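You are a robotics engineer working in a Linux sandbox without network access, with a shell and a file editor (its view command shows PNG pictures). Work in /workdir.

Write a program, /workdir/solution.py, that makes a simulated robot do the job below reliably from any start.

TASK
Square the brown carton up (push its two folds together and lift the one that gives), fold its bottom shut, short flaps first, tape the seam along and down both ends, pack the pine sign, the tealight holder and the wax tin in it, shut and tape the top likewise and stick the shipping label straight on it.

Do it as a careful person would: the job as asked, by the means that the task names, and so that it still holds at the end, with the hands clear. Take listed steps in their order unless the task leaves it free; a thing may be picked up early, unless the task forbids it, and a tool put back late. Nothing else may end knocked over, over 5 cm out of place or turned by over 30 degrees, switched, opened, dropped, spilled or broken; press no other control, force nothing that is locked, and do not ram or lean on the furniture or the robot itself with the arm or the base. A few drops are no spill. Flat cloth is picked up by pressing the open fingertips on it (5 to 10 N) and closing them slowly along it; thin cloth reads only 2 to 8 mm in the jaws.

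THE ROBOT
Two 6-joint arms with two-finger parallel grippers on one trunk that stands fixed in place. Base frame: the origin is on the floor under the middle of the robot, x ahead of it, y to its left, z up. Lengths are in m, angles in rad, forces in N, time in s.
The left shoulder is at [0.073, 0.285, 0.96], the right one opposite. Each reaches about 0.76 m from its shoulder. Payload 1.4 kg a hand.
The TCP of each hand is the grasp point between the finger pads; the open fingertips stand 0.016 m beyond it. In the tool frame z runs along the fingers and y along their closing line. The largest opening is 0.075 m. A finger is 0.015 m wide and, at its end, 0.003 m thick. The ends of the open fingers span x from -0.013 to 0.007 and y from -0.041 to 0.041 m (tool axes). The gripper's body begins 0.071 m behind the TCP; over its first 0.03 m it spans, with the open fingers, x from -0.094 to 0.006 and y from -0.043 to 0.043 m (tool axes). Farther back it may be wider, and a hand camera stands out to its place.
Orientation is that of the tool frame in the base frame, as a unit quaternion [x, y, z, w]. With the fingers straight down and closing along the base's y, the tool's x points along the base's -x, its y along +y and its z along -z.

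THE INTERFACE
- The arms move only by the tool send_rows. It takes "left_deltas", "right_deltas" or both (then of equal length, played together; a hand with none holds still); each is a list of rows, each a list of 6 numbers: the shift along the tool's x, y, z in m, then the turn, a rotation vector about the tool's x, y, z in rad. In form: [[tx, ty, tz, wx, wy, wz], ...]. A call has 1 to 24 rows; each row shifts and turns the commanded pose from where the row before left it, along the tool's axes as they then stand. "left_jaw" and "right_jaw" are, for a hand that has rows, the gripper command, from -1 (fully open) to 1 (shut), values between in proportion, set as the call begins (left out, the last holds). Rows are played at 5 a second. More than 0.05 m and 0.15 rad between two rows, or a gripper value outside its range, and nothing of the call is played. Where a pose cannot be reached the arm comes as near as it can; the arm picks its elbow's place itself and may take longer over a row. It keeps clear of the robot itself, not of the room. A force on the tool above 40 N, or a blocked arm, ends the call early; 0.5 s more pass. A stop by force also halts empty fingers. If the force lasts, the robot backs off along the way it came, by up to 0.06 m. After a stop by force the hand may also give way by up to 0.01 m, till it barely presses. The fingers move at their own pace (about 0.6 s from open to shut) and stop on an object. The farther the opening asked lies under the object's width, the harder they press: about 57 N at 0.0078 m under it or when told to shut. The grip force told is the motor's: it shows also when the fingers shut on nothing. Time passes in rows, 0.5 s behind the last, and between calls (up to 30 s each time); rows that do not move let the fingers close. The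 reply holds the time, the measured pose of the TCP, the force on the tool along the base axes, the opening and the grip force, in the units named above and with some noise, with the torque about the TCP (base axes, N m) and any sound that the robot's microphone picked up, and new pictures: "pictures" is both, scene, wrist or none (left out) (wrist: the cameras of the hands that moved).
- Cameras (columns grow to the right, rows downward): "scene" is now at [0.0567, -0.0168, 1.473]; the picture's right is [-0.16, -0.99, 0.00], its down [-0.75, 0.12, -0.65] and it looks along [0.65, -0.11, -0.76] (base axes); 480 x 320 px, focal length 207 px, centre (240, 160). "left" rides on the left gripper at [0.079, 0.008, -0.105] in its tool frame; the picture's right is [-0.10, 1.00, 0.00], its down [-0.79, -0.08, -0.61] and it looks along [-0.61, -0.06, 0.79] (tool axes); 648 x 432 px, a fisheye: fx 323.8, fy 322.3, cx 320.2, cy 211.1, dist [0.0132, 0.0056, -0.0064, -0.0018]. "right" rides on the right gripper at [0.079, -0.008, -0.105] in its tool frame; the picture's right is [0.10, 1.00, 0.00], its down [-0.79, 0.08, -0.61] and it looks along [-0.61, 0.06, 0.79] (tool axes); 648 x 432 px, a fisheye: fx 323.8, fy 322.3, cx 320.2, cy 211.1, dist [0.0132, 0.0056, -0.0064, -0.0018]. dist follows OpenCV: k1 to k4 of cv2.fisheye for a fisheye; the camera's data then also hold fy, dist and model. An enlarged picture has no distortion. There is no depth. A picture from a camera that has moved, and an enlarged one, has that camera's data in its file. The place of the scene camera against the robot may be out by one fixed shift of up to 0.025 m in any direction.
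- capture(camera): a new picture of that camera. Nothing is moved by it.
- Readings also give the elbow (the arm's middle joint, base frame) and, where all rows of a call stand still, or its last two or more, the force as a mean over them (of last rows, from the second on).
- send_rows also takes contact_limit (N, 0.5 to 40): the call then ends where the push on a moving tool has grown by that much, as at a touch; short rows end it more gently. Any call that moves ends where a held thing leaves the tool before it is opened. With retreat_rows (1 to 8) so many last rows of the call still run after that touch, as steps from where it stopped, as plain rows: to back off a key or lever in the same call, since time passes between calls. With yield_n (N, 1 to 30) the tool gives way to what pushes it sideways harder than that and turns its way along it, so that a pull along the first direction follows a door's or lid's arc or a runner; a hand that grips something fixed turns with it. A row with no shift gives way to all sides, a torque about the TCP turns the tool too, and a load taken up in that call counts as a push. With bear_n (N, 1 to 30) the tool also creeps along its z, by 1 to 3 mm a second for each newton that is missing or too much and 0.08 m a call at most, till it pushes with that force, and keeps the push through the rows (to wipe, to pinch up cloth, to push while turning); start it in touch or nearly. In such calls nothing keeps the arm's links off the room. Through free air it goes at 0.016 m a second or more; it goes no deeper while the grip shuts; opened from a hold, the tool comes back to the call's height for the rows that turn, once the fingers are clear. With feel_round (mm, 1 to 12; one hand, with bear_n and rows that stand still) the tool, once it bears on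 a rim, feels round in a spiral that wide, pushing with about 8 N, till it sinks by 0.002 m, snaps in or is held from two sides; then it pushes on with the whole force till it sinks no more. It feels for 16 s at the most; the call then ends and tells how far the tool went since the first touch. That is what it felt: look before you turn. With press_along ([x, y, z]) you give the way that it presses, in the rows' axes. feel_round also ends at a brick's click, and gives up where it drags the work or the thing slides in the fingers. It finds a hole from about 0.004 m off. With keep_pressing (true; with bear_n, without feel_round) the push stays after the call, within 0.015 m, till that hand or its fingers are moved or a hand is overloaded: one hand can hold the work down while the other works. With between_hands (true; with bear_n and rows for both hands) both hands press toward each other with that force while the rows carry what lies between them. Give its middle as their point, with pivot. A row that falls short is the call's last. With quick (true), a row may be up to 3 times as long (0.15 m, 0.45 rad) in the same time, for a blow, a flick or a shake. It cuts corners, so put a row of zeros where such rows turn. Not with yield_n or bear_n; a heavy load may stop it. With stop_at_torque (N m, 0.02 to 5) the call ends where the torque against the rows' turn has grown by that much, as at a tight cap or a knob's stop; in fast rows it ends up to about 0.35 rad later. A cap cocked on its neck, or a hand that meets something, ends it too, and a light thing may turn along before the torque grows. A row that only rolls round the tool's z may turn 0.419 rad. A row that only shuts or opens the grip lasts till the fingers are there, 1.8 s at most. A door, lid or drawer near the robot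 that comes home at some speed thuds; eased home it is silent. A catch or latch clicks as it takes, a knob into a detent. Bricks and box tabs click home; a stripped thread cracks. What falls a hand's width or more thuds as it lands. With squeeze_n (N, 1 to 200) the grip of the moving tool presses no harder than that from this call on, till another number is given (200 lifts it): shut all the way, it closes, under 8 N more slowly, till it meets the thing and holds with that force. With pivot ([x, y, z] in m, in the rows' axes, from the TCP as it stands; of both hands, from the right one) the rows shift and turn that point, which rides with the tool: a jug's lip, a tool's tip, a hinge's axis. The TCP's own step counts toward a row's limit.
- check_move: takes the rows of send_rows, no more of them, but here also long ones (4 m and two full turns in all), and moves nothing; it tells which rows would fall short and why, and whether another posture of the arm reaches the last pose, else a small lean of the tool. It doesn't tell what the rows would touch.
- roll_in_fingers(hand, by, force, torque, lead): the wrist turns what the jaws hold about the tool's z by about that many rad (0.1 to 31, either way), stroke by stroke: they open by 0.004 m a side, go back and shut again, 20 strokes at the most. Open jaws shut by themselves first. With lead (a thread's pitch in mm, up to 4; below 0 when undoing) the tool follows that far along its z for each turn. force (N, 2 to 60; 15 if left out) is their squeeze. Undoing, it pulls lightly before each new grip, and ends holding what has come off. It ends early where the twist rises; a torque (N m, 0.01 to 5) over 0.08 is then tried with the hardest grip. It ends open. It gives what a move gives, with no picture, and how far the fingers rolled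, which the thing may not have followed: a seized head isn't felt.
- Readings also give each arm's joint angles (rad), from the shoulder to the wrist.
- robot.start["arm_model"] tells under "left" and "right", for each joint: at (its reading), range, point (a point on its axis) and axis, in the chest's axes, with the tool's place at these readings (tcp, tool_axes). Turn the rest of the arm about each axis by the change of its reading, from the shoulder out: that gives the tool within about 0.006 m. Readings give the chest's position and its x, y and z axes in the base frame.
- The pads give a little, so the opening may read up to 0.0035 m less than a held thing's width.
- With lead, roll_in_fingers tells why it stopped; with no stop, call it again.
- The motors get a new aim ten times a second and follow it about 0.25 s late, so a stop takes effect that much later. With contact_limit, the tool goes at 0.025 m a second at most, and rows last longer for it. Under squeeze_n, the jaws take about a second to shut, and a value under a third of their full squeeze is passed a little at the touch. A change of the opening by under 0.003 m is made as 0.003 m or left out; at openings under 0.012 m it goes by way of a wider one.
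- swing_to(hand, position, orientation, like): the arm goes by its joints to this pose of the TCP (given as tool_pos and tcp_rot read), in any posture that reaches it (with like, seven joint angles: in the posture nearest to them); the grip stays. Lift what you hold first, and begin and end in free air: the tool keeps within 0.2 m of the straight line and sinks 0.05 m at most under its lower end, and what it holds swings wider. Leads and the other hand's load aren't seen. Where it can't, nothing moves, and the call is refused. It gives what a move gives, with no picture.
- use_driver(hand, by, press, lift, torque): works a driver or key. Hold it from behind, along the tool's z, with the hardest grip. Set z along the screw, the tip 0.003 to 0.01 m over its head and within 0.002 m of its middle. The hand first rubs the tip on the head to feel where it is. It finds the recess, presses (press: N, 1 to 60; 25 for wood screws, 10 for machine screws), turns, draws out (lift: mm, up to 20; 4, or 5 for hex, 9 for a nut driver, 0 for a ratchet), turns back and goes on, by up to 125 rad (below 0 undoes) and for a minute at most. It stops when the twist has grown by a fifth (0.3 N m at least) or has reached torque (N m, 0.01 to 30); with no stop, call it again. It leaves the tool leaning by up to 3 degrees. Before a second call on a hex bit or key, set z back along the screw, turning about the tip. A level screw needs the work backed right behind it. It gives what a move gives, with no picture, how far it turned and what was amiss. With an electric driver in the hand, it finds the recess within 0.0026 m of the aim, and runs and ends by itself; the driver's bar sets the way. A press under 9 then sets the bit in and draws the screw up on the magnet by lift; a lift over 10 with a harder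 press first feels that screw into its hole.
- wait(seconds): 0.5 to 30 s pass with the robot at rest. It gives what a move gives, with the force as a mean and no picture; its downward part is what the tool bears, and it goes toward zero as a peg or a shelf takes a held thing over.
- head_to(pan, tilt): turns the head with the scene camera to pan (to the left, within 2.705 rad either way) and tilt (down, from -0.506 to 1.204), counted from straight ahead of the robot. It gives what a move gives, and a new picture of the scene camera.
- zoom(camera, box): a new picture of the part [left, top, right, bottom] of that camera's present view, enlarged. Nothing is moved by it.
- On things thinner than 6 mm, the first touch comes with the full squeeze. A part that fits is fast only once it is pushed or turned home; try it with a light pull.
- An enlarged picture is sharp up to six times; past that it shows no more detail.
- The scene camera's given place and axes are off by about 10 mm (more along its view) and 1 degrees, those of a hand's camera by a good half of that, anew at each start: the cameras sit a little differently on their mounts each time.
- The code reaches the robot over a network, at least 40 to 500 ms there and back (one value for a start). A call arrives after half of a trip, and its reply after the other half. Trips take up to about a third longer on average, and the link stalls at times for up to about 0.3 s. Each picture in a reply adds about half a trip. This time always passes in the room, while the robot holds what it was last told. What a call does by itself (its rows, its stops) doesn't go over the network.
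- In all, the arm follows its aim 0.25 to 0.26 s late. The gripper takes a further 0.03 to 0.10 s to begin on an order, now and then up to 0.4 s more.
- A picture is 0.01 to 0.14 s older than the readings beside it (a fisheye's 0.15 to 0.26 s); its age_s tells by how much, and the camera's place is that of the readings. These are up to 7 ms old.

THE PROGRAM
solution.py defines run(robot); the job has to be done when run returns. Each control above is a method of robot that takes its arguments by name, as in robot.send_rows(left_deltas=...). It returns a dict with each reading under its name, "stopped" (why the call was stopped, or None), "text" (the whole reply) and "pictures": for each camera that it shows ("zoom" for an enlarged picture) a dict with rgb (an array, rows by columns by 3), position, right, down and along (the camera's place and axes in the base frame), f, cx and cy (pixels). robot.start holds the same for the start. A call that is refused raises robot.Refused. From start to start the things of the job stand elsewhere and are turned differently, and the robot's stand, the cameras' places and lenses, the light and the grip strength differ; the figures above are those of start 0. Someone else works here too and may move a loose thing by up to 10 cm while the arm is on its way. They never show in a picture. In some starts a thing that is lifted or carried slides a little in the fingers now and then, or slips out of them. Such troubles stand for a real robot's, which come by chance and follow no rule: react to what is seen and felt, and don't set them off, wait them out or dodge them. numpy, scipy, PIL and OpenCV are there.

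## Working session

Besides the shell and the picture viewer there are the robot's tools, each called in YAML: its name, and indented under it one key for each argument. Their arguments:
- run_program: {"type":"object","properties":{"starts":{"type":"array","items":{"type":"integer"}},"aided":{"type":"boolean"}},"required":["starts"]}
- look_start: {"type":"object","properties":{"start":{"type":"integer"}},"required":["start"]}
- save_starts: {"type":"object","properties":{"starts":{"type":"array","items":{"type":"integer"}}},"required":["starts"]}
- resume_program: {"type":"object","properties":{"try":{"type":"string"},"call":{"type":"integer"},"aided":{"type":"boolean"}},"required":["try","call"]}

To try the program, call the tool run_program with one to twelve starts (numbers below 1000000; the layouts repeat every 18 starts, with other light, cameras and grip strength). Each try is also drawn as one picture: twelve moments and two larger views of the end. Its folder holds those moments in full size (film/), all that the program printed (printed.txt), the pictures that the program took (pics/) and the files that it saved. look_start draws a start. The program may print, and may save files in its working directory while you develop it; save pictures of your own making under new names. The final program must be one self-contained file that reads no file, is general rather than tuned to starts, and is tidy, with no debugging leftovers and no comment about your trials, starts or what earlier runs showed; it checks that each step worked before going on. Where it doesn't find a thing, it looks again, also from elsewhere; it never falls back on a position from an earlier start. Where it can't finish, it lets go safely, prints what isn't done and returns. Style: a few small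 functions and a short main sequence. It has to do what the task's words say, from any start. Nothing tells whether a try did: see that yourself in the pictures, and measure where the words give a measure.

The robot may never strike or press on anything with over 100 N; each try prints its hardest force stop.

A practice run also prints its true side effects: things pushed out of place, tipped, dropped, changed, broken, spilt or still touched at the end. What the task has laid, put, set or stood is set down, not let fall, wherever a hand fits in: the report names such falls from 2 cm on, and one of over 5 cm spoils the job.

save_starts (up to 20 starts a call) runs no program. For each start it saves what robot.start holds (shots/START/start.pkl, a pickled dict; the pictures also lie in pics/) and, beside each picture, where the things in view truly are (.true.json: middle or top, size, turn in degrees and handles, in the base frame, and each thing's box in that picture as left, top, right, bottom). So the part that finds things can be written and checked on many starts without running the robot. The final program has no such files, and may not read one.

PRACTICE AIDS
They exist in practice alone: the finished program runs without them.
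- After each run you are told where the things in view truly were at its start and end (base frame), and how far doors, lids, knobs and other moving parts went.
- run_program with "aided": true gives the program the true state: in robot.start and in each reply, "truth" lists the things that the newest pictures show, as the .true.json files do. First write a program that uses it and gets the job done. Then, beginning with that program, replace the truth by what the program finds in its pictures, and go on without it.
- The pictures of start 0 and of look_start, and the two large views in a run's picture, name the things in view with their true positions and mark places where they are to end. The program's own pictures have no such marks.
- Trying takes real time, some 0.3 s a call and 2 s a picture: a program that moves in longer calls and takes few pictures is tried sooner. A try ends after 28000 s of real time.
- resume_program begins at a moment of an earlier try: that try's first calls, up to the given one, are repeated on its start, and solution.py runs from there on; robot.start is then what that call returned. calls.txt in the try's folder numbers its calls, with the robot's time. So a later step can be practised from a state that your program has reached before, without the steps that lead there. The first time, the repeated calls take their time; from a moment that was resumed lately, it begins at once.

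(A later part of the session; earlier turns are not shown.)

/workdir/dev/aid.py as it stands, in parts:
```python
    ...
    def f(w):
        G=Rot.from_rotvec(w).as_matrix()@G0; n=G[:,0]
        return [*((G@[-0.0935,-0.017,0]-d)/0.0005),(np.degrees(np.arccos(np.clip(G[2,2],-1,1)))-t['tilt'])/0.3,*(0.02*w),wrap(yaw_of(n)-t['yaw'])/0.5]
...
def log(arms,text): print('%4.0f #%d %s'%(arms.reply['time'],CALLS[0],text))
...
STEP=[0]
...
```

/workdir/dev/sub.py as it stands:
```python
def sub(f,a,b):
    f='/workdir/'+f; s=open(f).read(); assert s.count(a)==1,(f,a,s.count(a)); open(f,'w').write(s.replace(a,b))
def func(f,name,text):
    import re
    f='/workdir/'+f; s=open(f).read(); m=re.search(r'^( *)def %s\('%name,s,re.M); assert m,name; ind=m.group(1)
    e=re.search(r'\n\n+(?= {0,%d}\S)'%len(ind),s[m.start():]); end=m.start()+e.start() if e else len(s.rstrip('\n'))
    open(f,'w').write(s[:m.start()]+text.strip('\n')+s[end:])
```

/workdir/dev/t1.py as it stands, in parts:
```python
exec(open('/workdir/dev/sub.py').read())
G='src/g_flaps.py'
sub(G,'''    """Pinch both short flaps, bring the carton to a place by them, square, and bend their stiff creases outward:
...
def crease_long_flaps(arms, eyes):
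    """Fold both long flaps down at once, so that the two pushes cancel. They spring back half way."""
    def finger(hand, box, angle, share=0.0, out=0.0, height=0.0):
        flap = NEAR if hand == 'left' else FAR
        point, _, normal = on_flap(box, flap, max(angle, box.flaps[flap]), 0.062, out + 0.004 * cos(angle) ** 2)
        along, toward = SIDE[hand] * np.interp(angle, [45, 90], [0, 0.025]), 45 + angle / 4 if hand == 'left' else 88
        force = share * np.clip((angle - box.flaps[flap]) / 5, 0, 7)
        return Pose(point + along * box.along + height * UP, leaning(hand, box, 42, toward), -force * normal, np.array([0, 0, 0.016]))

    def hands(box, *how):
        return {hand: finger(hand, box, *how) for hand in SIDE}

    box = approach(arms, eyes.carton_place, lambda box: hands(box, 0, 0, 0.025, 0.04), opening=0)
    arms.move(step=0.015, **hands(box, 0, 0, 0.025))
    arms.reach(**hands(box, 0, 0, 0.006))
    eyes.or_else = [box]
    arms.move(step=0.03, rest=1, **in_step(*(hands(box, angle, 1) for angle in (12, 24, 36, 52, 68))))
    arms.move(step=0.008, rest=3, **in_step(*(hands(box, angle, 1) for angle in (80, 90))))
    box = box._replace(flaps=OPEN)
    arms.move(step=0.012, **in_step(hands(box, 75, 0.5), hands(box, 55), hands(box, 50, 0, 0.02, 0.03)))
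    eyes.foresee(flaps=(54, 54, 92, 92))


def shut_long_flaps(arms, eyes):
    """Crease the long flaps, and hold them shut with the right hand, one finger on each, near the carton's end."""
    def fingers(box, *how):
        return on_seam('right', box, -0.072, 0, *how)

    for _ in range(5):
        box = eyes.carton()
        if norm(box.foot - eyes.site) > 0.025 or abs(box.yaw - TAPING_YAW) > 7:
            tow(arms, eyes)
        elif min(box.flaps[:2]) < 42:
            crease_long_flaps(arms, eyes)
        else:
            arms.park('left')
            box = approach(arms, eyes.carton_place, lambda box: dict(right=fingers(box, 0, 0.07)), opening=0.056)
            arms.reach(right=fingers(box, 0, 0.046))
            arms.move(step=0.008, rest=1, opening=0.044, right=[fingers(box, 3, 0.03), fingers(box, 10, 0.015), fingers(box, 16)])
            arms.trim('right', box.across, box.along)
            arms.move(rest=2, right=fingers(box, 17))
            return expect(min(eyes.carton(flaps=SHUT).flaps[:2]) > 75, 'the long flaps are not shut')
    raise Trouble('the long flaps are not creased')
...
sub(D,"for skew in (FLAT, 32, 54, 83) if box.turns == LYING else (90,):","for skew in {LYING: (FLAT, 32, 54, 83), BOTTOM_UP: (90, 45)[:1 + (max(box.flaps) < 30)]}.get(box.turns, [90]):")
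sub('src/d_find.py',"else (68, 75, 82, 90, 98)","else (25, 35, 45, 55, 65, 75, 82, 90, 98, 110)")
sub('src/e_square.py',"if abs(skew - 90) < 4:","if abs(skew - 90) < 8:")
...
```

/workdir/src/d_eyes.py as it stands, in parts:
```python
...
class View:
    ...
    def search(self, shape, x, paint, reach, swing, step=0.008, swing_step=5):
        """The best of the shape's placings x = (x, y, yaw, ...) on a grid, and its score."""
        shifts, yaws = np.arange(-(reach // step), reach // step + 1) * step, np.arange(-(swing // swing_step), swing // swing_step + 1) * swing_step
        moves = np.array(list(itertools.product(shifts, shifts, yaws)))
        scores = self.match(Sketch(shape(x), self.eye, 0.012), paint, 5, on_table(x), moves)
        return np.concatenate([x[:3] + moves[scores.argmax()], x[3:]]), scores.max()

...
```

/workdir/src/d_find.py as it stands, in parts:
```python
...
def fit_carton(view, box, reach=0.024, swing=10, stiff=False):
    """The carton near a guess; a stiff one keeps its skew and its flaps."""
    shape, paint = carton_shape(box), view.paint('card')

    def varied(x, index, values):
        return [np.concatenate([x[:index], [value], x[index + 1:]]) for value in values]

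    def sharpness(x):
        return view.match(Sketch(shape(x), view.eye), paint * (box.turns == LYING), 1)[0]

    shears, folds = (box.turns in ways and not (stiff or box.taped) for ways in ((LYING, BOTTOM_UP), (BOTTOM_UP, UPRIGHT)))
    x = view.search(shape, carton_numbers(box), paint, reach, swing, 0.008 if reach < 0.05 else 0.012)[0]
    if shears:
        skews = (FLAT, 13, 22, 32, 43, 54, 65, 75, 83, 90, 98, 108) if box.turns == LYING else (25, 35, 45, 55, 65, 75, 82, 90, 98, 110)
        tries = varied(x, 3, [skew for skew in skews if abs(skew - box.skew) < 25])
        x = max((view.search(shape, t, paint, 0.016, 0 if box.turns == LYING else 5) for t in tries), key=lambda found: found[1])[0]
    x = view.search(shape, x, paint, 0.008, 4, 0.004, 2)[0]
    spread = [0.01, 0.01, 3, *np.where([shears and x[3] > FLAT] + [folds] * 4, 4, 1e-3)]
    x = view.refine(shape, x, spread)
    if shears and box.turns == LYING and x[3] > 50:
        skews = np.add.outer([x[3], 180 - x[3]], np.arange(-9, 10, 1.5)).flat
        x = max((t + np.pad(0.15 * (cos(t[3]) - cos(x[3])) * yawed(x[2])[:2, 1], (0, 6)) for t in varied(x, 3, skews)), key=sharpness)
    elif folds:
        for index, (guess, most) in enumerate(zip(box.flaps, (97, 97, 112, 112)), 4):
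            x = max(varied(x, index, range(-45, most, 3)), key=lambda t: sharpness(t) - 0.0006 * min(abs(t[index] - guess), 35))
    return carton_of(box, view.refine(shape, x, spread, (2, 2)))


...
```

```bash
cd /workdir && cut -c1-130 runs/149_start10/log.txt | head -50
```

```text
 365 #198 > ease_short_flaps
 365 #199 BOX 1 (0.360 0.029) y1 a82[ 1 -1  0 -1]
 381 #209  .ease_ L(0 0 -1) R(-2 0 -7) T 1 (0.373 0.028) y-0 a89[ 1 -3  2  0]
 384 #211  .ease_ L(10 -3 0) R(-12 3 -5) T 1 (0.373 0.029) y-21 a135[ 0 -3  2  2]
 387 #213  .ease_ L(-1 0 0) R(-4 -1 -8) T 1 (0.375 0.029) y-1 a91[ 0 -3  2 -1]
 391 #215  .ease_ L(-1 1 -3) R(-7 3 -6) T 1 (0.377 0.027) y1 a89[  0  -3 -44 -43]
 394 #217  .ease_ L(2 0 0) R(-6 -1 -8) T 1 (0.375 0.028) y1 a88[ 0 -3 -5 -7]
 398 #220  .ease_ L(-5 5 -3) R(-8 -6 -9) T 1 (0.369 0.020) y8 a87[  0  -3 -14 -14]
 398 #220 > fold_short_flaps
 398 #221 BOX 1 (0.369 0.022) y8 a87[  0  -1 -12 -13]
 411 #230  .fold_ L(4 -16 5) R(1 18 3) T 1 (0.375 0.021) y9 a86[-2 -3 58 57]
 414 #232  .fold_ L(-10 5 -13) R(-2 -6 -13) T 1 (0.382 0.022) y7 a87[ -2  -3 132 136]
 417 #234  .fold_ L(-7 1 -11) T 1 (0.382 0.022) y7 a87[ -2  -3 172 138]
 419 #236  .fold_ L(1 -5 -1) T 1 (0.381 0.023) y8 a88[ -2  -3 154 140]
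 421 #238  .fold_ R(-1 0 -11) T 1 (0.382 0.018) y7 a87[ -1  -3 154 171]
 423 #240  .fold_ R(7 8 4) T 1 (0.382 0.017) y7 a89[ -1  -3 154 -13]
 426 #242  .fold_ L(-9 3 -7) R(0 0 -4) T 1 (0.382 0.017) y7 a89[-1 -3 93 95]
 426 #243 BOX 1 (0.382 0.018) y7 a89[-1 -1 92 94]
 426 #243 > shut_long_flaps
 426 #244 > tow
 439 #251 BOX 1 (0.362 0.030) y-26 a89[-1 -1 91 93]
 440 #253 BOX 1 (0.374 0.032) y-27 a89[-1 -1 91 93]
 444 #256 BOX 1 (0.373 0.031) y-27 a89[-1  0 93 90]
 444 #256 > crease_long_flaps
 450 #261  .creas L(4 -1 6) R(4 1 4) T 1 (0.373 0.030) y-28 a89[-1 -2 93 95]
 455 #265  .creas L(-3 -2 1) R(11 6 12) T 1 (0.371 0.024) y-33 a88[72 86 93 95]
 458 #267  .creas L(2 1 -3) R(0 -1 -6) T 1 (0.371 0.024) y-33 a88[90 90 93 95]
 460 #269  .creas L(-3 2 -2) R(2 -4 -10) T 1 (0.371 0.024) y-33 a88[48 49 93 95]
 460 #270 BOX 1 (0.372 0.025) y-32 a87[51 48 96 88] TRUE 1 (0.371 0.024) y-33 a88[48 49 93 95]
 470 #273 BOX 1 (0.372 0.025) y-32 a87[51 48 96 88] TRUE 1 (0.371 0.024) y-33 a88[48 49 93 95]
 473 #275 BOX 1 (0.372 0.025) y-32 a87[51 48 96 88] TRUE 1 (0.371 0.024) y-33 a88[48 49 93 95]
 477 #278  .shut_ R(6 5 5) T 1 (0.372 0.024) y-32 a87[90 90 93 95]
 478 #280  .shut_ R(5 4 4) T 1 (0.372 0.024) y-32 a87[90 90 93 95]
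 478 #281 BOX 1 (0.373 0.026) y-32 a88[86 91 30 90] TRUE 1 (0.372 0.024) y-32 a87[90 90 93 95]
```

```bash
cd /workdir && python - <<'E'
exec(open('/workdir/dev/sub.py').read())
sub('src/g_flaps.py',"dict(right=fingers(box, 0, 0.07)), opening=0.056)","dict(right=fingers(box, 0, 0.075)), opening=0.066)")
sub('src/g_flaps.py',"fingers(box, 0, 0.046))","fingers(box, 0, 0.05))")
sub('src/g_flaps.py',"flaps=(54, 54, 92, 92)","flaps=(50, 50, 92, 92)")
sub('src/g_flaps.py',"min(box.flaps[:2]) < 42:","min(box.flaps[:2]) < 41:")
sub('src/d_find.py',"zip(box.flaps, (97, 97, 112, 112)), 4)","zip(box.flaps, (97, 97) if min(box.flaps[:2]) > 40 else (97, 97, 112, 112)), 4)")
E
for s in 0 3 4 14; do grep -n "heard\|STRIP\|run_strip" runs/147_start$s/log.txt | sed -n '/run_strip/,/STRIP/p' | sed 's/^[0-9]*: *//; s/heard: //' | tr '\n' ' '; echo; done
python - <<'E'
import glob,cv2,numpy as np,re
ims=[]
for s in (0,3,4,14):
    t=open(f'/workdir/runs/147_start{s}/log.txt').read(); c=int(re.search(r'#(\d+) STEP 7',t)[1])
    fs=[f for f in sorted(glob.glob(f'/workdir/runs/147_start{s}/o_*.jpg')) if c-16<int(f[-8:-4])<c]
    ims+=[cv2.resize(cv2.imread(f),None,fx=0.75,fy=0.75,interpolation=cv2.INTER_AREA) for f in fs[-3:]]
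cv2.imwrite('/workdir/pics/a.png',np.vstack([np.hstack(ims[i:i+3]) for i in range(0,12,3)]))
E
```

```text
525 #293 > run_strip #297 rip #298 rip #301 rip #302 rip #303 rip #304 rip #309 rip #311 rip #313 snap STRIP False 
472 #252 > run_strip #255 rip #256 rip #257 rip #260 rip #261 rip #262 rip #263 rip #269 rip #271 rip #272 rip #273 snap STRIP True 
536 #258 > run_strip #262 rip #263 rip #266 rip #267 rip #268 rip #269 rip #276 rip #278 rip #279 rip #280 snap STRIP True 
691 #337 > run_strip #341 rip #342 rip #345 rip #346 rip #347 rip #348 rip #353 rip #355 rip #356 rip #357 snap STRIP True 
```

View /workdir/pics/a.png

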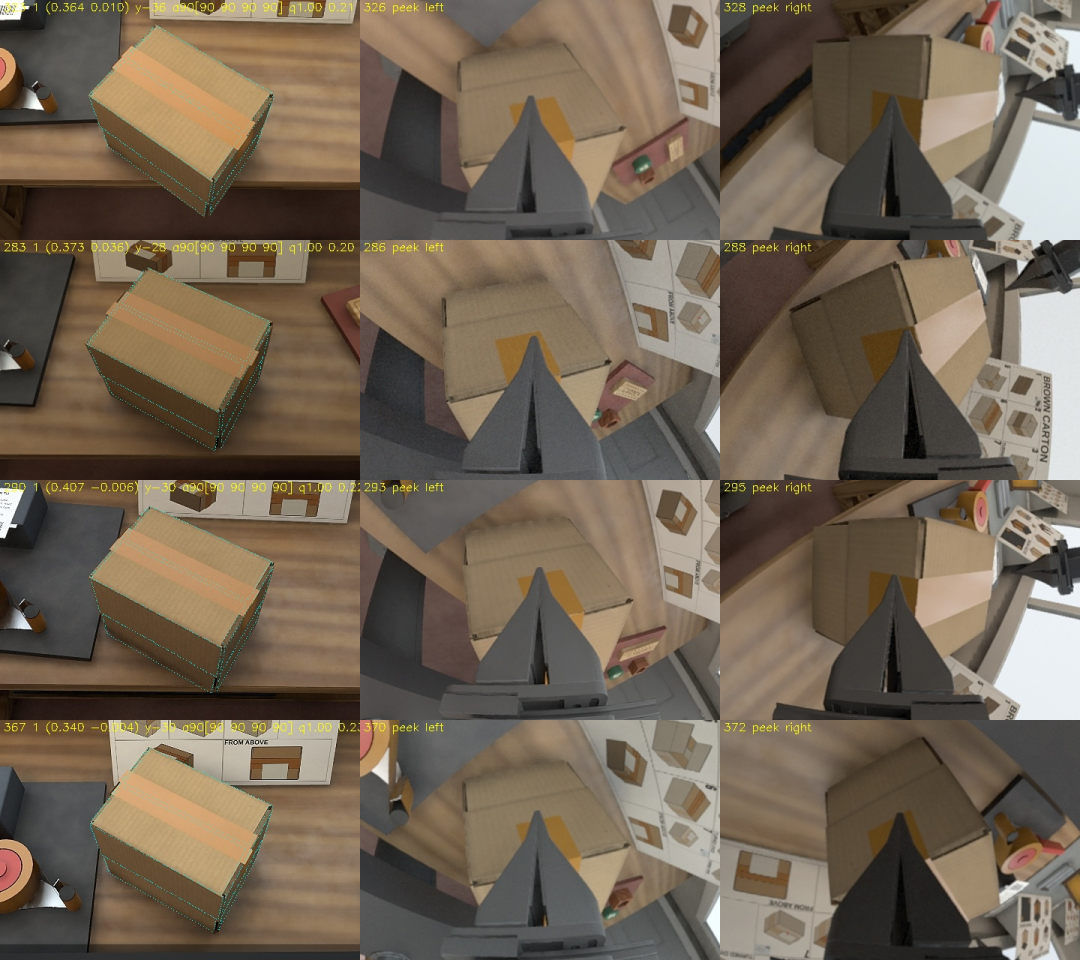

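```bash
cd /workdir && wc -c src/*.py && cat src/a_geometry.py src/b_arms.py
```

```text
  2373 src/a_geometry.py
 16567 src/b_arms.py
  4603 src/c_things.py
 12446 src/d_eyes.py
  7169 src/d_find.py
  4662 src/d_gauge.py
 11168 src/d_head.py
  8134 src/e_square.py
 10155 src/f_turn.py
  8777 src/g_flaps.py
  7808 src/h_tape.py
  4048 src/i_pack.py
  4442 src/j_label.py
  2682 src/y_flow.py
105034 total
"""Square up a flat carton, close and tape its bottom, pack it, close and tape its top, and label it."""
import contextlib
import functools
import itertools
import re
from collections import namedtuple

import cv2
import numpy as np
from scipy.optimize import least_squares
from scipy.spatial.transform import Rotation as Rot

# ---------------------------------------------------------------- geometry

AHEAD, LEFT, UP = np.eye(3)
ZERO = np.zeros(3)
SIDE = {'left': 1.0, 'right': -1.0}
OTHER = {'left': 'right', 'right': 'left'}
TABLE = 0.74
BOARD = TABLE + 0.015
TIP = np.array([-0.003, 0.0, 0.016])


class Trouble(Exception):
    """A step did not go as planned."""


def expect(holds, what):
    if not holds:
        raise Trouble(what)


def norm(v):
    return np.linalg.norm(v, axis=-1)


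def unit(v):
    return np.asarray(v, float) / norm(v)[..., None]


def cos(degrees):
    return np.cos(np.radians(degrees))


def sin(degrees):
    return np.sin(np.radians(degrees))


def wrap(degrees, period=360):
    return (degrees + period / 2) % period - period / 2


def turn(axis, degrees):
    return Rot.from_rotvec(unit(axis) * np.radians(degrees)).as_matrix()


def yawed(degrees):
    c, s = cos(degrees), sin(degrees)
    return np.array([[c, -s, 0], [s, c, 0], [0, 0, 1]])


def yaw_of(v):
    return np.degrees(np.arctan2(v[1], v[0]))


def frame(z, x):
    """Axes with the given z, and with x as near to the given x as can be."""
    z = unit(z)
    x = unit(x - z * (x @ z))
    return np.column_stack([x, np.cross(z, x), z])


def on_table(point):
    return np.array([point[0], point[1], TABLE])


class Pose(namedtuple('Pose', 'point axes force at', defaults=(ZERO, TIP))):
    """Where the work point `at` (tool axes) is to be, how the tool is turned, and with what force it pushes."""

    @property
    def tcp(self):
        return self.point - self.axes @ self.at

    def moved(self, by):
        return self._replace(point=self.point + by)

    def back(self, by):
        return self.moved(-by * self.axes[:, 2])

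    def pushing(self, force):
        return self._replace(force=force)


class Block(namedtuple('Block', 'middle axes half')):
    """A thing's bounding box."""

    def gap(self, points):
        out = np.abs((points - self.middle) @ self.axes) - self.half
        return norm(np.maximum(out, 0)) + np.minimum(out.max(-1), 0)


# ---------------------------------------------------------------- the arms

LOW = np.array([-2.5, -1.536, 0.3, -1.536, -1.536, -2.059])
HIGH = np.array([2.5, 2.059, 3.054, 1.536, 1.536, 2.059])
DRAG = np.array([0.005, 0.016, 0.019, 0.02, 0.018, 0.013])
STIFFNESS = np.array([80.0, 80, 80, 10, 10, 10])
PLATE = Block(np.array([-0.04, 0, 0.875]), np.eye(3), np.array([0.2, 0.42, 0.022]))
PALM = [(x, y, -0.085, 0.016) for x in (-0.08, -0.044, -0.008) for y in (-0.035, 0, 0.035)]
PALM += [(0.085, 0, -0.112, 0.022), (0.04, 0, -0.12, 0.01), (-0.044, 0, -0.11, 0.03), (-0.044, 0, -0.166, 0.03)]
FINGER = np.array([(-0.044, 0.034, -0.068, 0.014), (-0.032, 0.021, -0.046, 0.014), (-0.018, 0.008, -0.022, 0.011)])
BODY_BALLS = 11 + len(PALM) + 2 * len(FINGER) + 2


# How far each arm's six joints and its shoulder are from what the robot takes them to be; see Eyes.gauge_arms.
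AS_TOLD = np.zeros(9)
FAULTS = dict.fromkeys(SIDE, AS_TOLD)


def shoulder(hand, fault):
    return fault[6:] + [0.06, 0.3 * SIDE[hand], 0.96]


def chain(hand, q, fault=None):
    """The tool's place and axes, and points along the arm, for the motors' angles q."""
    fault = FAULTS[hand] if fault is None else fault
    yaw, lift, elbow, pitch, side, roll = np.moveaxis(q + fault[:6], -1, 0)[..., None]
    out = np.cos(yaw) * AHEAD + np.sin(yaw) * LEFT

    def ray(angle):
        return np.cos(angle) * out + np.sin(angle) * UP

    fore = np.pi / 2 - lift - elbow
    points = [shoulder(hand, fault) + 0.02 * out]
    for length, angle in ((0.264, fore + elbow), (0.06, fore + np.pi / 2), (0.245, fore), (0.074, fore - pitch)):
        points.append(points[-1] + length * ray(angle))
    z = np.cos(side) * ray(fore - pitch) + np.sin(side) * np.cross(UP, out)
    under = ray(fore - pitch - np.pi / 2)
    x = np.cos(roll) * under + np.sin(roll) * np.cross(z, under)
    return points[-1] + 0.044 * x + 0.1662 * z, np.stack([x, np.cross(z, x), z], -1), points


def solve(hand, tcp, axes, fault=None):
    """The motors' angles for a pose, and by how much the tightest joint keeps within its range."""
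    fault = FAULTS[hand] if fault is None else fault
    x, z = axes[..., 0], axes[..., 2]
    w = tcp - 0.1662 * z - 0.044 * x - shoulder(hand, fault)
    out = unit(w * [1, 1, 0])
    side = np.arcsin(np.clip((z * np.cross(UP, out)).sum(-1), -1, 1))
    dip = np.arctan2(-z[..., 2], (z * out).sum(-1))
    r, h = norm(w[..., :2]) - 0.02 - 0.074 * np.cos(dip), w[..., 2] + 0.074 * np.sin(dip)
    a, b, d = 0.264, np.hypot(0.245, 0.06), np.hypot(r, h)
    upper = np.arctan2(h, r) + np.arccos(np.clip((a * a + d * d - b * b) / (2 * a * d), -1, 1))
    fore = np.arctan2(h - a * np.sin(upper), r - a * np.cos(upper)) - np.arctan2(0.06, 0.245)
    under = -np.sin(dip)[..., None] * out - np.cos(dip)[..., None] * UP
    roll = np.arctan2((x * np.cross(z, under)).sum(-1), (x * under).sum(-1))
    q = np.stack([np.arctan2(w[..., 1], w[..., 0]), np.pi / 2 - upper, upper - fore, dip + fore, side, roll], -1) - fault[:6]
    return q, np.minimum(np.minimum(q - LOW, HIGH - q).min(-1), 10 * (a + b - d))


def joints(hand, poses):
    return solve(hand, np.array([p.tcp for p in poses]), np.array([p.axes for p in poses]))


def jacobian(hand, q, at):
    tcp, axes, _ = chain(hand, q + 1e-4 * np.eye(7, 6))
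    points = tcp + axes @ at
    return (points[:6] - points[6]) / 1e-4


def sag(hand, q):
    """How far the joints hang below their motors, by their play and under the arm's weight."""
    tcp, axes, (root, elbow, bend, wrist, knuckle) = chain(hand, q + 1e-4 * np.eye(7, 6))
    energy = (7.4 * (root + elbow) + 4.9 * (bend + wrist) + 3.9 * (wrist + knuckle) + 7.8 * (tcp + axes @ [-0.035, 0, -0.105])) @ UP
    torque = (energy[6] - energy[:6]) / 1e-4
    return 0.06 * torque / STIFFNESS + 0.004 * np.tanh(torque / 0.1)


def balls(hand, q, opening=0.0, held=(), fault=None):
    """Balls (x, y, z, radius) that fill the arm, the hand and what it holds, all but the fingertips."""
    tcp, axes, (root, elbow, bend, wrist, knuckle) = chain(hand, q, fault)
    fingers = [(FINGER + [0, opening / 2, 0, 0]) * [1, k, 1, 1] for k in (-1, 1)]
    tool = np.vstack([PALM, *fingers, np.reshape(held, (-1, 4))])
    links = [(root, elbow, k, 0.042) for k in (0.4, 0.7, 1)] + [(bend, wrist, k / 6, 0.037) for k in range(7)]
    links += [(wrist, knuckle, 0.6, 0.042)]
    middles = np.concatenate([np.stack([a + k * (b - a) for a, b, k, _ in links], -2),
                              tcp[..., None, :] + tool[:, :3] @ np.swapaxes(axes, -1, -2)], -2)
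    radii = np.broadcast_to([link[3] for link in links] + list(tool[:, 3]), middles.shape[:-1])
    return np.concatenate([middles, radii[..., None]], -1)


def apart(a, b):
    a, b = a[..., :, None, :], b[..., None, :, :]
    return (norm(a[..., :3] - b[..., :3]) - a[..., 3] - b[..., 3]).min((-1, -2))


class Arm:
    """One soft arm. It is led ahead of its joints' friction and bent by the force that is wanted."""

    def __init__(self, name, q):
        self.name = name
        self.opening = 0.075
        self.take()
        self.restart(q)

    def pose(self, q):
        return chain(self.name, q + sag(self.name, q))[:2]

    def restart(self, q, sure=False):
        tcp, axes = self.pose(q)
        self.command, self.aim, self.sure = chain(self.name, q, AS_TOLD)[:2], Pose(tcp + axes @ TIP, axes), sure
        self.lead, self.bias = np.zeros(6), ZERO

    def take(self, held=(), weight=0.0, weight_at=ZERO, origin=None):
        """Note the load, as balls in the tool's axes, and the pose in which it was taken."""
        self.held, self.weight, self.weight_at, self.origin = held, weight, weight_at, origin

    def balls(self, q):
        tips = [(-0.003, k * self.opening / 2, 0.008, 0.01) for k in (-1, 1)]
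        return balls(self.name, q, self.opening, [*tips, *self.held])

    def row(self, aim):
        """Step the command toward aim, and give that step as a row."""
        before, q = joints(self.name, [self.aim, aim])[0]
        self.aim, self.lead = aim, np.clip(self.lead + 8 * (q - before), -DRAG, DRAG)
        torque = jacobian(self.name, q, aim.at) @ aim.force + self.weight * jacobian(self.name, q, self.weight_at) @ UP
        q = solve(self.name, aim.tcp + self.bias, aim.axes)[0] - sag(self.name, q) + self.lead + torque / STIFFNESS
        tcp, axes, _ = chain(self.name, np.clip(q, LOW + 0.02, HIGH - 0.02), AS_TOLD)
        p, R = self.command
        shift, spin = R.T @ (tcp - p), Rot.from_matrix(R.T @ axes).as_rotvec()
        k = 1 / max(1, norm(shift) / 0.049, norm(spin) / 0.148)
        self.command = p + k * R @ shift, R @ Rot.from_rotvec(k * spin).as_matrix()
        return [float(k * v) for v in (*shift, *spin)]


def between(a, b, k):
    start = a.tcp + a.axes @ b.at
    spin = Rot.from_matrix(a.axes.T @ b.axes).as_rotvec()
    return Pose(start + k * (b.point - start), a.axes @ Rot.from_rotvec(k * spin).as_matrix(),
                a.force + k * (b.force - a.force), b.at)


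def row_count(a, b, step):
    shift = norm(a.tcp + a.axes @ b.at - b.point) / step
    spin = Rot.from_matrix(a.axes.T @ b.axes).magnitude() / min(0.13, 0.06 + 3 * step)
    return int(np.ceil(max(1, shift, spin, norm(b.force - a.force) / 2.5) - 1e-6))


class Arms:
    """Both arms, the newest readings, and the things that the arms have to keep clear of."""

    def __init__(self, robot):
        self.robot, self.reply, self.things, self.heard = robot, robot.start, {}, set()
        self.arm = {hand: Arm(hand, self.angles(hand)) for hand in SIDE}
        self.chance = np.random.default_rng(0)

    def angles(self, hand):
        return solve(hand, np.array(self.reply[hand + '_tool_pos']), Rot.from_quat(self.reply[hand + '_tcp_rot']).as_matrix(), AS_TOLD)[0]

    def reading(self, hand):
        return self.arm[hand].pose(self.angles(hand))

    def aim(self, hand):
        return self.arm[hand].aim

    def where(self, hand, at=None):
        tcp, axes = self.reading(hand)
        return tcp + axes @ (self.aim(hand).at if at is None else at)

    def lag(self, hand):
        return self.aim(hand).point - self.where(hand)

    def gap(self, hand):
        return self.reply[hand + '_finger_gap']

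    def body(self, hand):
        return self.arm[hand].balls(self.angles(hand))

    def move(self, step=0.03, rest=0, opening=None, **ways):
        """Lead each named hand through its pose or list of poses; two hands keep in step."""
        ways, aims = {h: [self.aim(h)] + ([w] if isinstance(w, Pose) else list(w)) for h, w in ways.items()}, []
        for i in range(1, min(map(len, ways.values()))):
            count = max(row_count(w[i - 1], w[i], step) for w in ways.values())
            aims += [{hand: between(w[i - 1], w[i], (k + 1) / count) for hand, w in ways.items()} for k in range(count)]
        aims += aims[-1:] * rest
        jaws = {} if opening is None else opening if isinstance(opening, dict) else dict.fromkeys(ways, opening)
        for hand, width in jaws.items():
            self.arm[hand].opening = width
        while aims:
            aims = aims[self.play(aims[:24], jaws):]

    def play(self, aims, jaws):
        """Send one row for each of the aims, and tell how many were played. That open fingers lose touch is no trouble."""
        arms = [self.arm[hand] for hand in aims[0]]
        self.reply = self.robot.send_rows(**{arm.name + '_deltas': [arm.row(aim[arm.name]) for aim in aims] for arm in arms},
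                                          **{hand + '_jaw': 1 - width / 0.0375 for hand, width in jaws.items()})
        self.heard.update(re.findall(r'\w+', ' '.join(re.findall(r'^heard.*', self.reply['text'], re.M))))
        short = re.findall(r'(\w+) hand out of reach.*?: row ([\d, ]+).*?short by ([\d.]+)', self.reply['text'])
        if not self.reply['stopped'] and all(len(rows.split()) * float(by) < 0.015 for _, rows, by in short):
            for hand, _, _ in short:
                self.arm[hand].sure = False
            return len(aims)
        lost = re.search(r'row (\d+) \((\w+) hand\): the held thing left', self.reply['stopped'] or '')
        if lost and lost[2] in SIDE and self.arm[lost[2]].opening > 0:
            for arm in arms:
                arm.command, arm.aim = chain(arm.name, self.angles(arm.name), AS_TOLD)[:2], aims[:int(lost[1])][-1][arm.name]
            return int(lost[1])
        for arm in arms:
            arm.restart(self.angles(arm.name))
        raise Trouble('the arm was stopped: ' + (self.reply['stopped'] or 'out of reach'))

    def grip(self, **openings):
        self.move(rest=4, opening=openings, **{hand: self.aim(hand) for hand in openings})

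    def trim(self, hand, *directions):
        """Make up for what the hand lags behind its aim, in all directions or in the given ones."""
        lag, arm = self.lag(hand), self.arm[hand]
        arm.bias = np.clip(arm.bias + 0.8 * (sum(d * (d @ lag) for d in directions) if directions else lag), -0.03, 0.03)

    def reach(self, step=0.012, **poses):
        """Move hands through free air to their poses, and make up for what they fall short."""
        self.move(step=step, rest=1, **poses)
        for _ in range(2):
            if max(norm(self.lag(hand)) for hand in poses) < 0.005:
                return
            for hand in poses:
                self.trim(hand)
            self.move(rest=2, **poses)

    def clearance(self, body, ignore=()):
        middles, radii = body[..., :3], body[..., 3]
        gaps = [thing.gap(middles) for name, thing in self.things.items() if name not in ignore]
        gaps = np.min([middles[..., 2] - TABLE, PLATE.gap(middles), *gaps], 0) - radii
        return np.minimum(gaps.min(-1), apart(body[..., :2, :], body[..., 11:, :]))

    def room(self, ignore=(), opening=0.0, **ways):
        """How much room (m) the arms have in the tightest of these poses; a joint near its end counts as tight."""
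        rooms, bodies = [], []
        for hand, poses in ways.items():
            q, margin = joints(hand, poses)
            width = opening.get(hand, 0.0) if isinstance(opening, dict) else opening
            bodies.append(balls(hand, q, width, self.arm[hand].held))
            believed = balls(hand, q, width, fault=AS_TOLD)
            rooms += [margin.min() / 6, self.clearance(bodies[-1], ignore).min(), (PLATE.gap(believed[..., :3]) - believed[..., 3]).min()]
        return min(rooms + [apart(*bodies).min() + 0.01] if len(bodies) == 2 else rooms)

    def route(self, hand, goal, other, ignore):
        """Joint angles along a smooth way to goal that keeps clear of the things and of the other arm's way."""
        arm, t = self.arm[hand], np.linspace(0, 1, len(other))[:, None]
        a, b = np.clip(joints(hand, [arm.aim, goal])[0], LOW, HIGH)

        def way(bends):
            return np.clip(a + t * (b - a) + 3 * t * (1 - t) * ((1 - t) * bends[:, :1] + t * bends[:, 1:]), LOW, HIGH)

        def shortfall(bends):
            body = arm.balls(way(bends))
            gaps = np.minimum(self.clearance(body, ignore), apart(body[..., 5::2, :], other[..., 5::2, :]) - 0.015)
            need = np.minimum(gaps[0, 0] + 0.12 * t.T, gaps[0, -1] + 0.12 * (1 - t.T))
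            return np.maximum(np.minimum(need, 0.03) - gaps, 0).max(1)

        raised = np.array([joints(hand, [pose.back(0.02).moved(by * UP) for pose in (arm.aim, goal)])[0] for by in (0.05, 0.12)])
        tries = np.concatenate([np.zeros((1, 2, 6)), raised - [(2 * a + b) / 3, (a + 2 * b) / 3]])
        for spread in (0.35, 0.35, 0.25, 0.25, 0.15, 0.15, 0.1, 0.1):
            best = tries[None, np.argmin(100 * shortfall(tries) + 0.2 * norm(tries).sum(1))]
            if shortfall(best)[0] < 0.002:
                break
            tries = np.concatenate([best, best + spread * self.chance.normal(size=(100, 2, 6))])
        return way(best)[0]

    def travel(self, opening=None, ignore=(), **goals):
        """Bring hands through free air to their goals, and settle them there."""
        for hand in goals:
            if not self.arm[hand].sure:
                self.resume(hand)
        bodies, ways = {hand: np.repeat(self.body(hand)[None], 17, 0) for hand in SIDE}, {}
        for hand, goal in goals.items():
            ways[hand] = self.route(hand, goal, bodies[OTHER[hand]], ignore)
            bodies[hand] = self.arm[hand].balls(ways[hand])
            self.arm[hand].bias = ZERO
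        stride = max(np.abs(np.diff(q, axis=0)).max() for q in ways.values())
        every = max(k for k in (1, 2, 4) if k == 1 or k * stride < 0.12)
        for hand, q in ways.items():
            tcp, axes, _ = chain(hand, q[every:-1:every])
            ways[hand] = [Pose(p, R, ZERO, ZERO) for p, R in zip(tcp, axes)] + [goals[hand]]
        self.move(step=0.045, rest=1, opening=opening, **ways)
        for hand in goals:
            self.trim(hand)

    def resume(self, hand):
        """Tell the arm its pose anew, as the command is not known after a stop."""
        q = np.clip(self.angles(hand), LOW + 0.02, HIGH - 0.02)
        tcp, axes, _ = chain(hand, q, AS_TOLD)
        with contextlib.suppress(self.robot.Refused):
            self.reply = self.robot.swing_to(hand=hand, position=tcp.tolist(), orientation=Rot.from_matrix(axes).as_quat().tolist())
            self.arm[hand].restart(q, sure=True)

    def withdraw(self, *hands, by=0.04):
        """Ease off, and draw the fingers back and up out of the work."""
        aims = {hand: self.aim(hand).pushing(ZERO) for hand in hands}
        self.move(step=0.015, **{hand: [aim, aim.back(by).moved(0.4 * by * UP)] for hand, aim in aims.items()})

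    def set_down(self, hand, pose, opening):
        self.travel(**{hand: pose.moved(0.03 * UP)})
        self.move(step=0.006, rest=1, **{hand: pose.moved(-0.004 * UP)})
        self.arm[hand].take()
        self.move(**{hand: pose})
        self.grip(**{hand: opening})
        self.move(step=0.02, **{hand: pose.back(0.08)})

    def park(self, *hands):
        """Take hands up and aside, out of the head's view."""
        self.travel(**{h: Pose(np.array([0.22, 0.5 * SIDE[h], 0.985]), down(50 * SIDE[h])) for h in hands or SIDE})


def down(yaw=0.0):
    """Fingers straight down, the hand's camera on the side that is nearest at yaw 0."""
    return yawed(yaw) @ np.diag([-1.0, 1, -1])


def in_step(*moments):
    return {hand: [moment[hand] for moment in moments] for hand in moments[0]}


def best(score, *choices):
    """The combination of choices that scores highest; of equals, the first."""
    return max(itertools.product(*choices), key=lambda c: score(*c))
```

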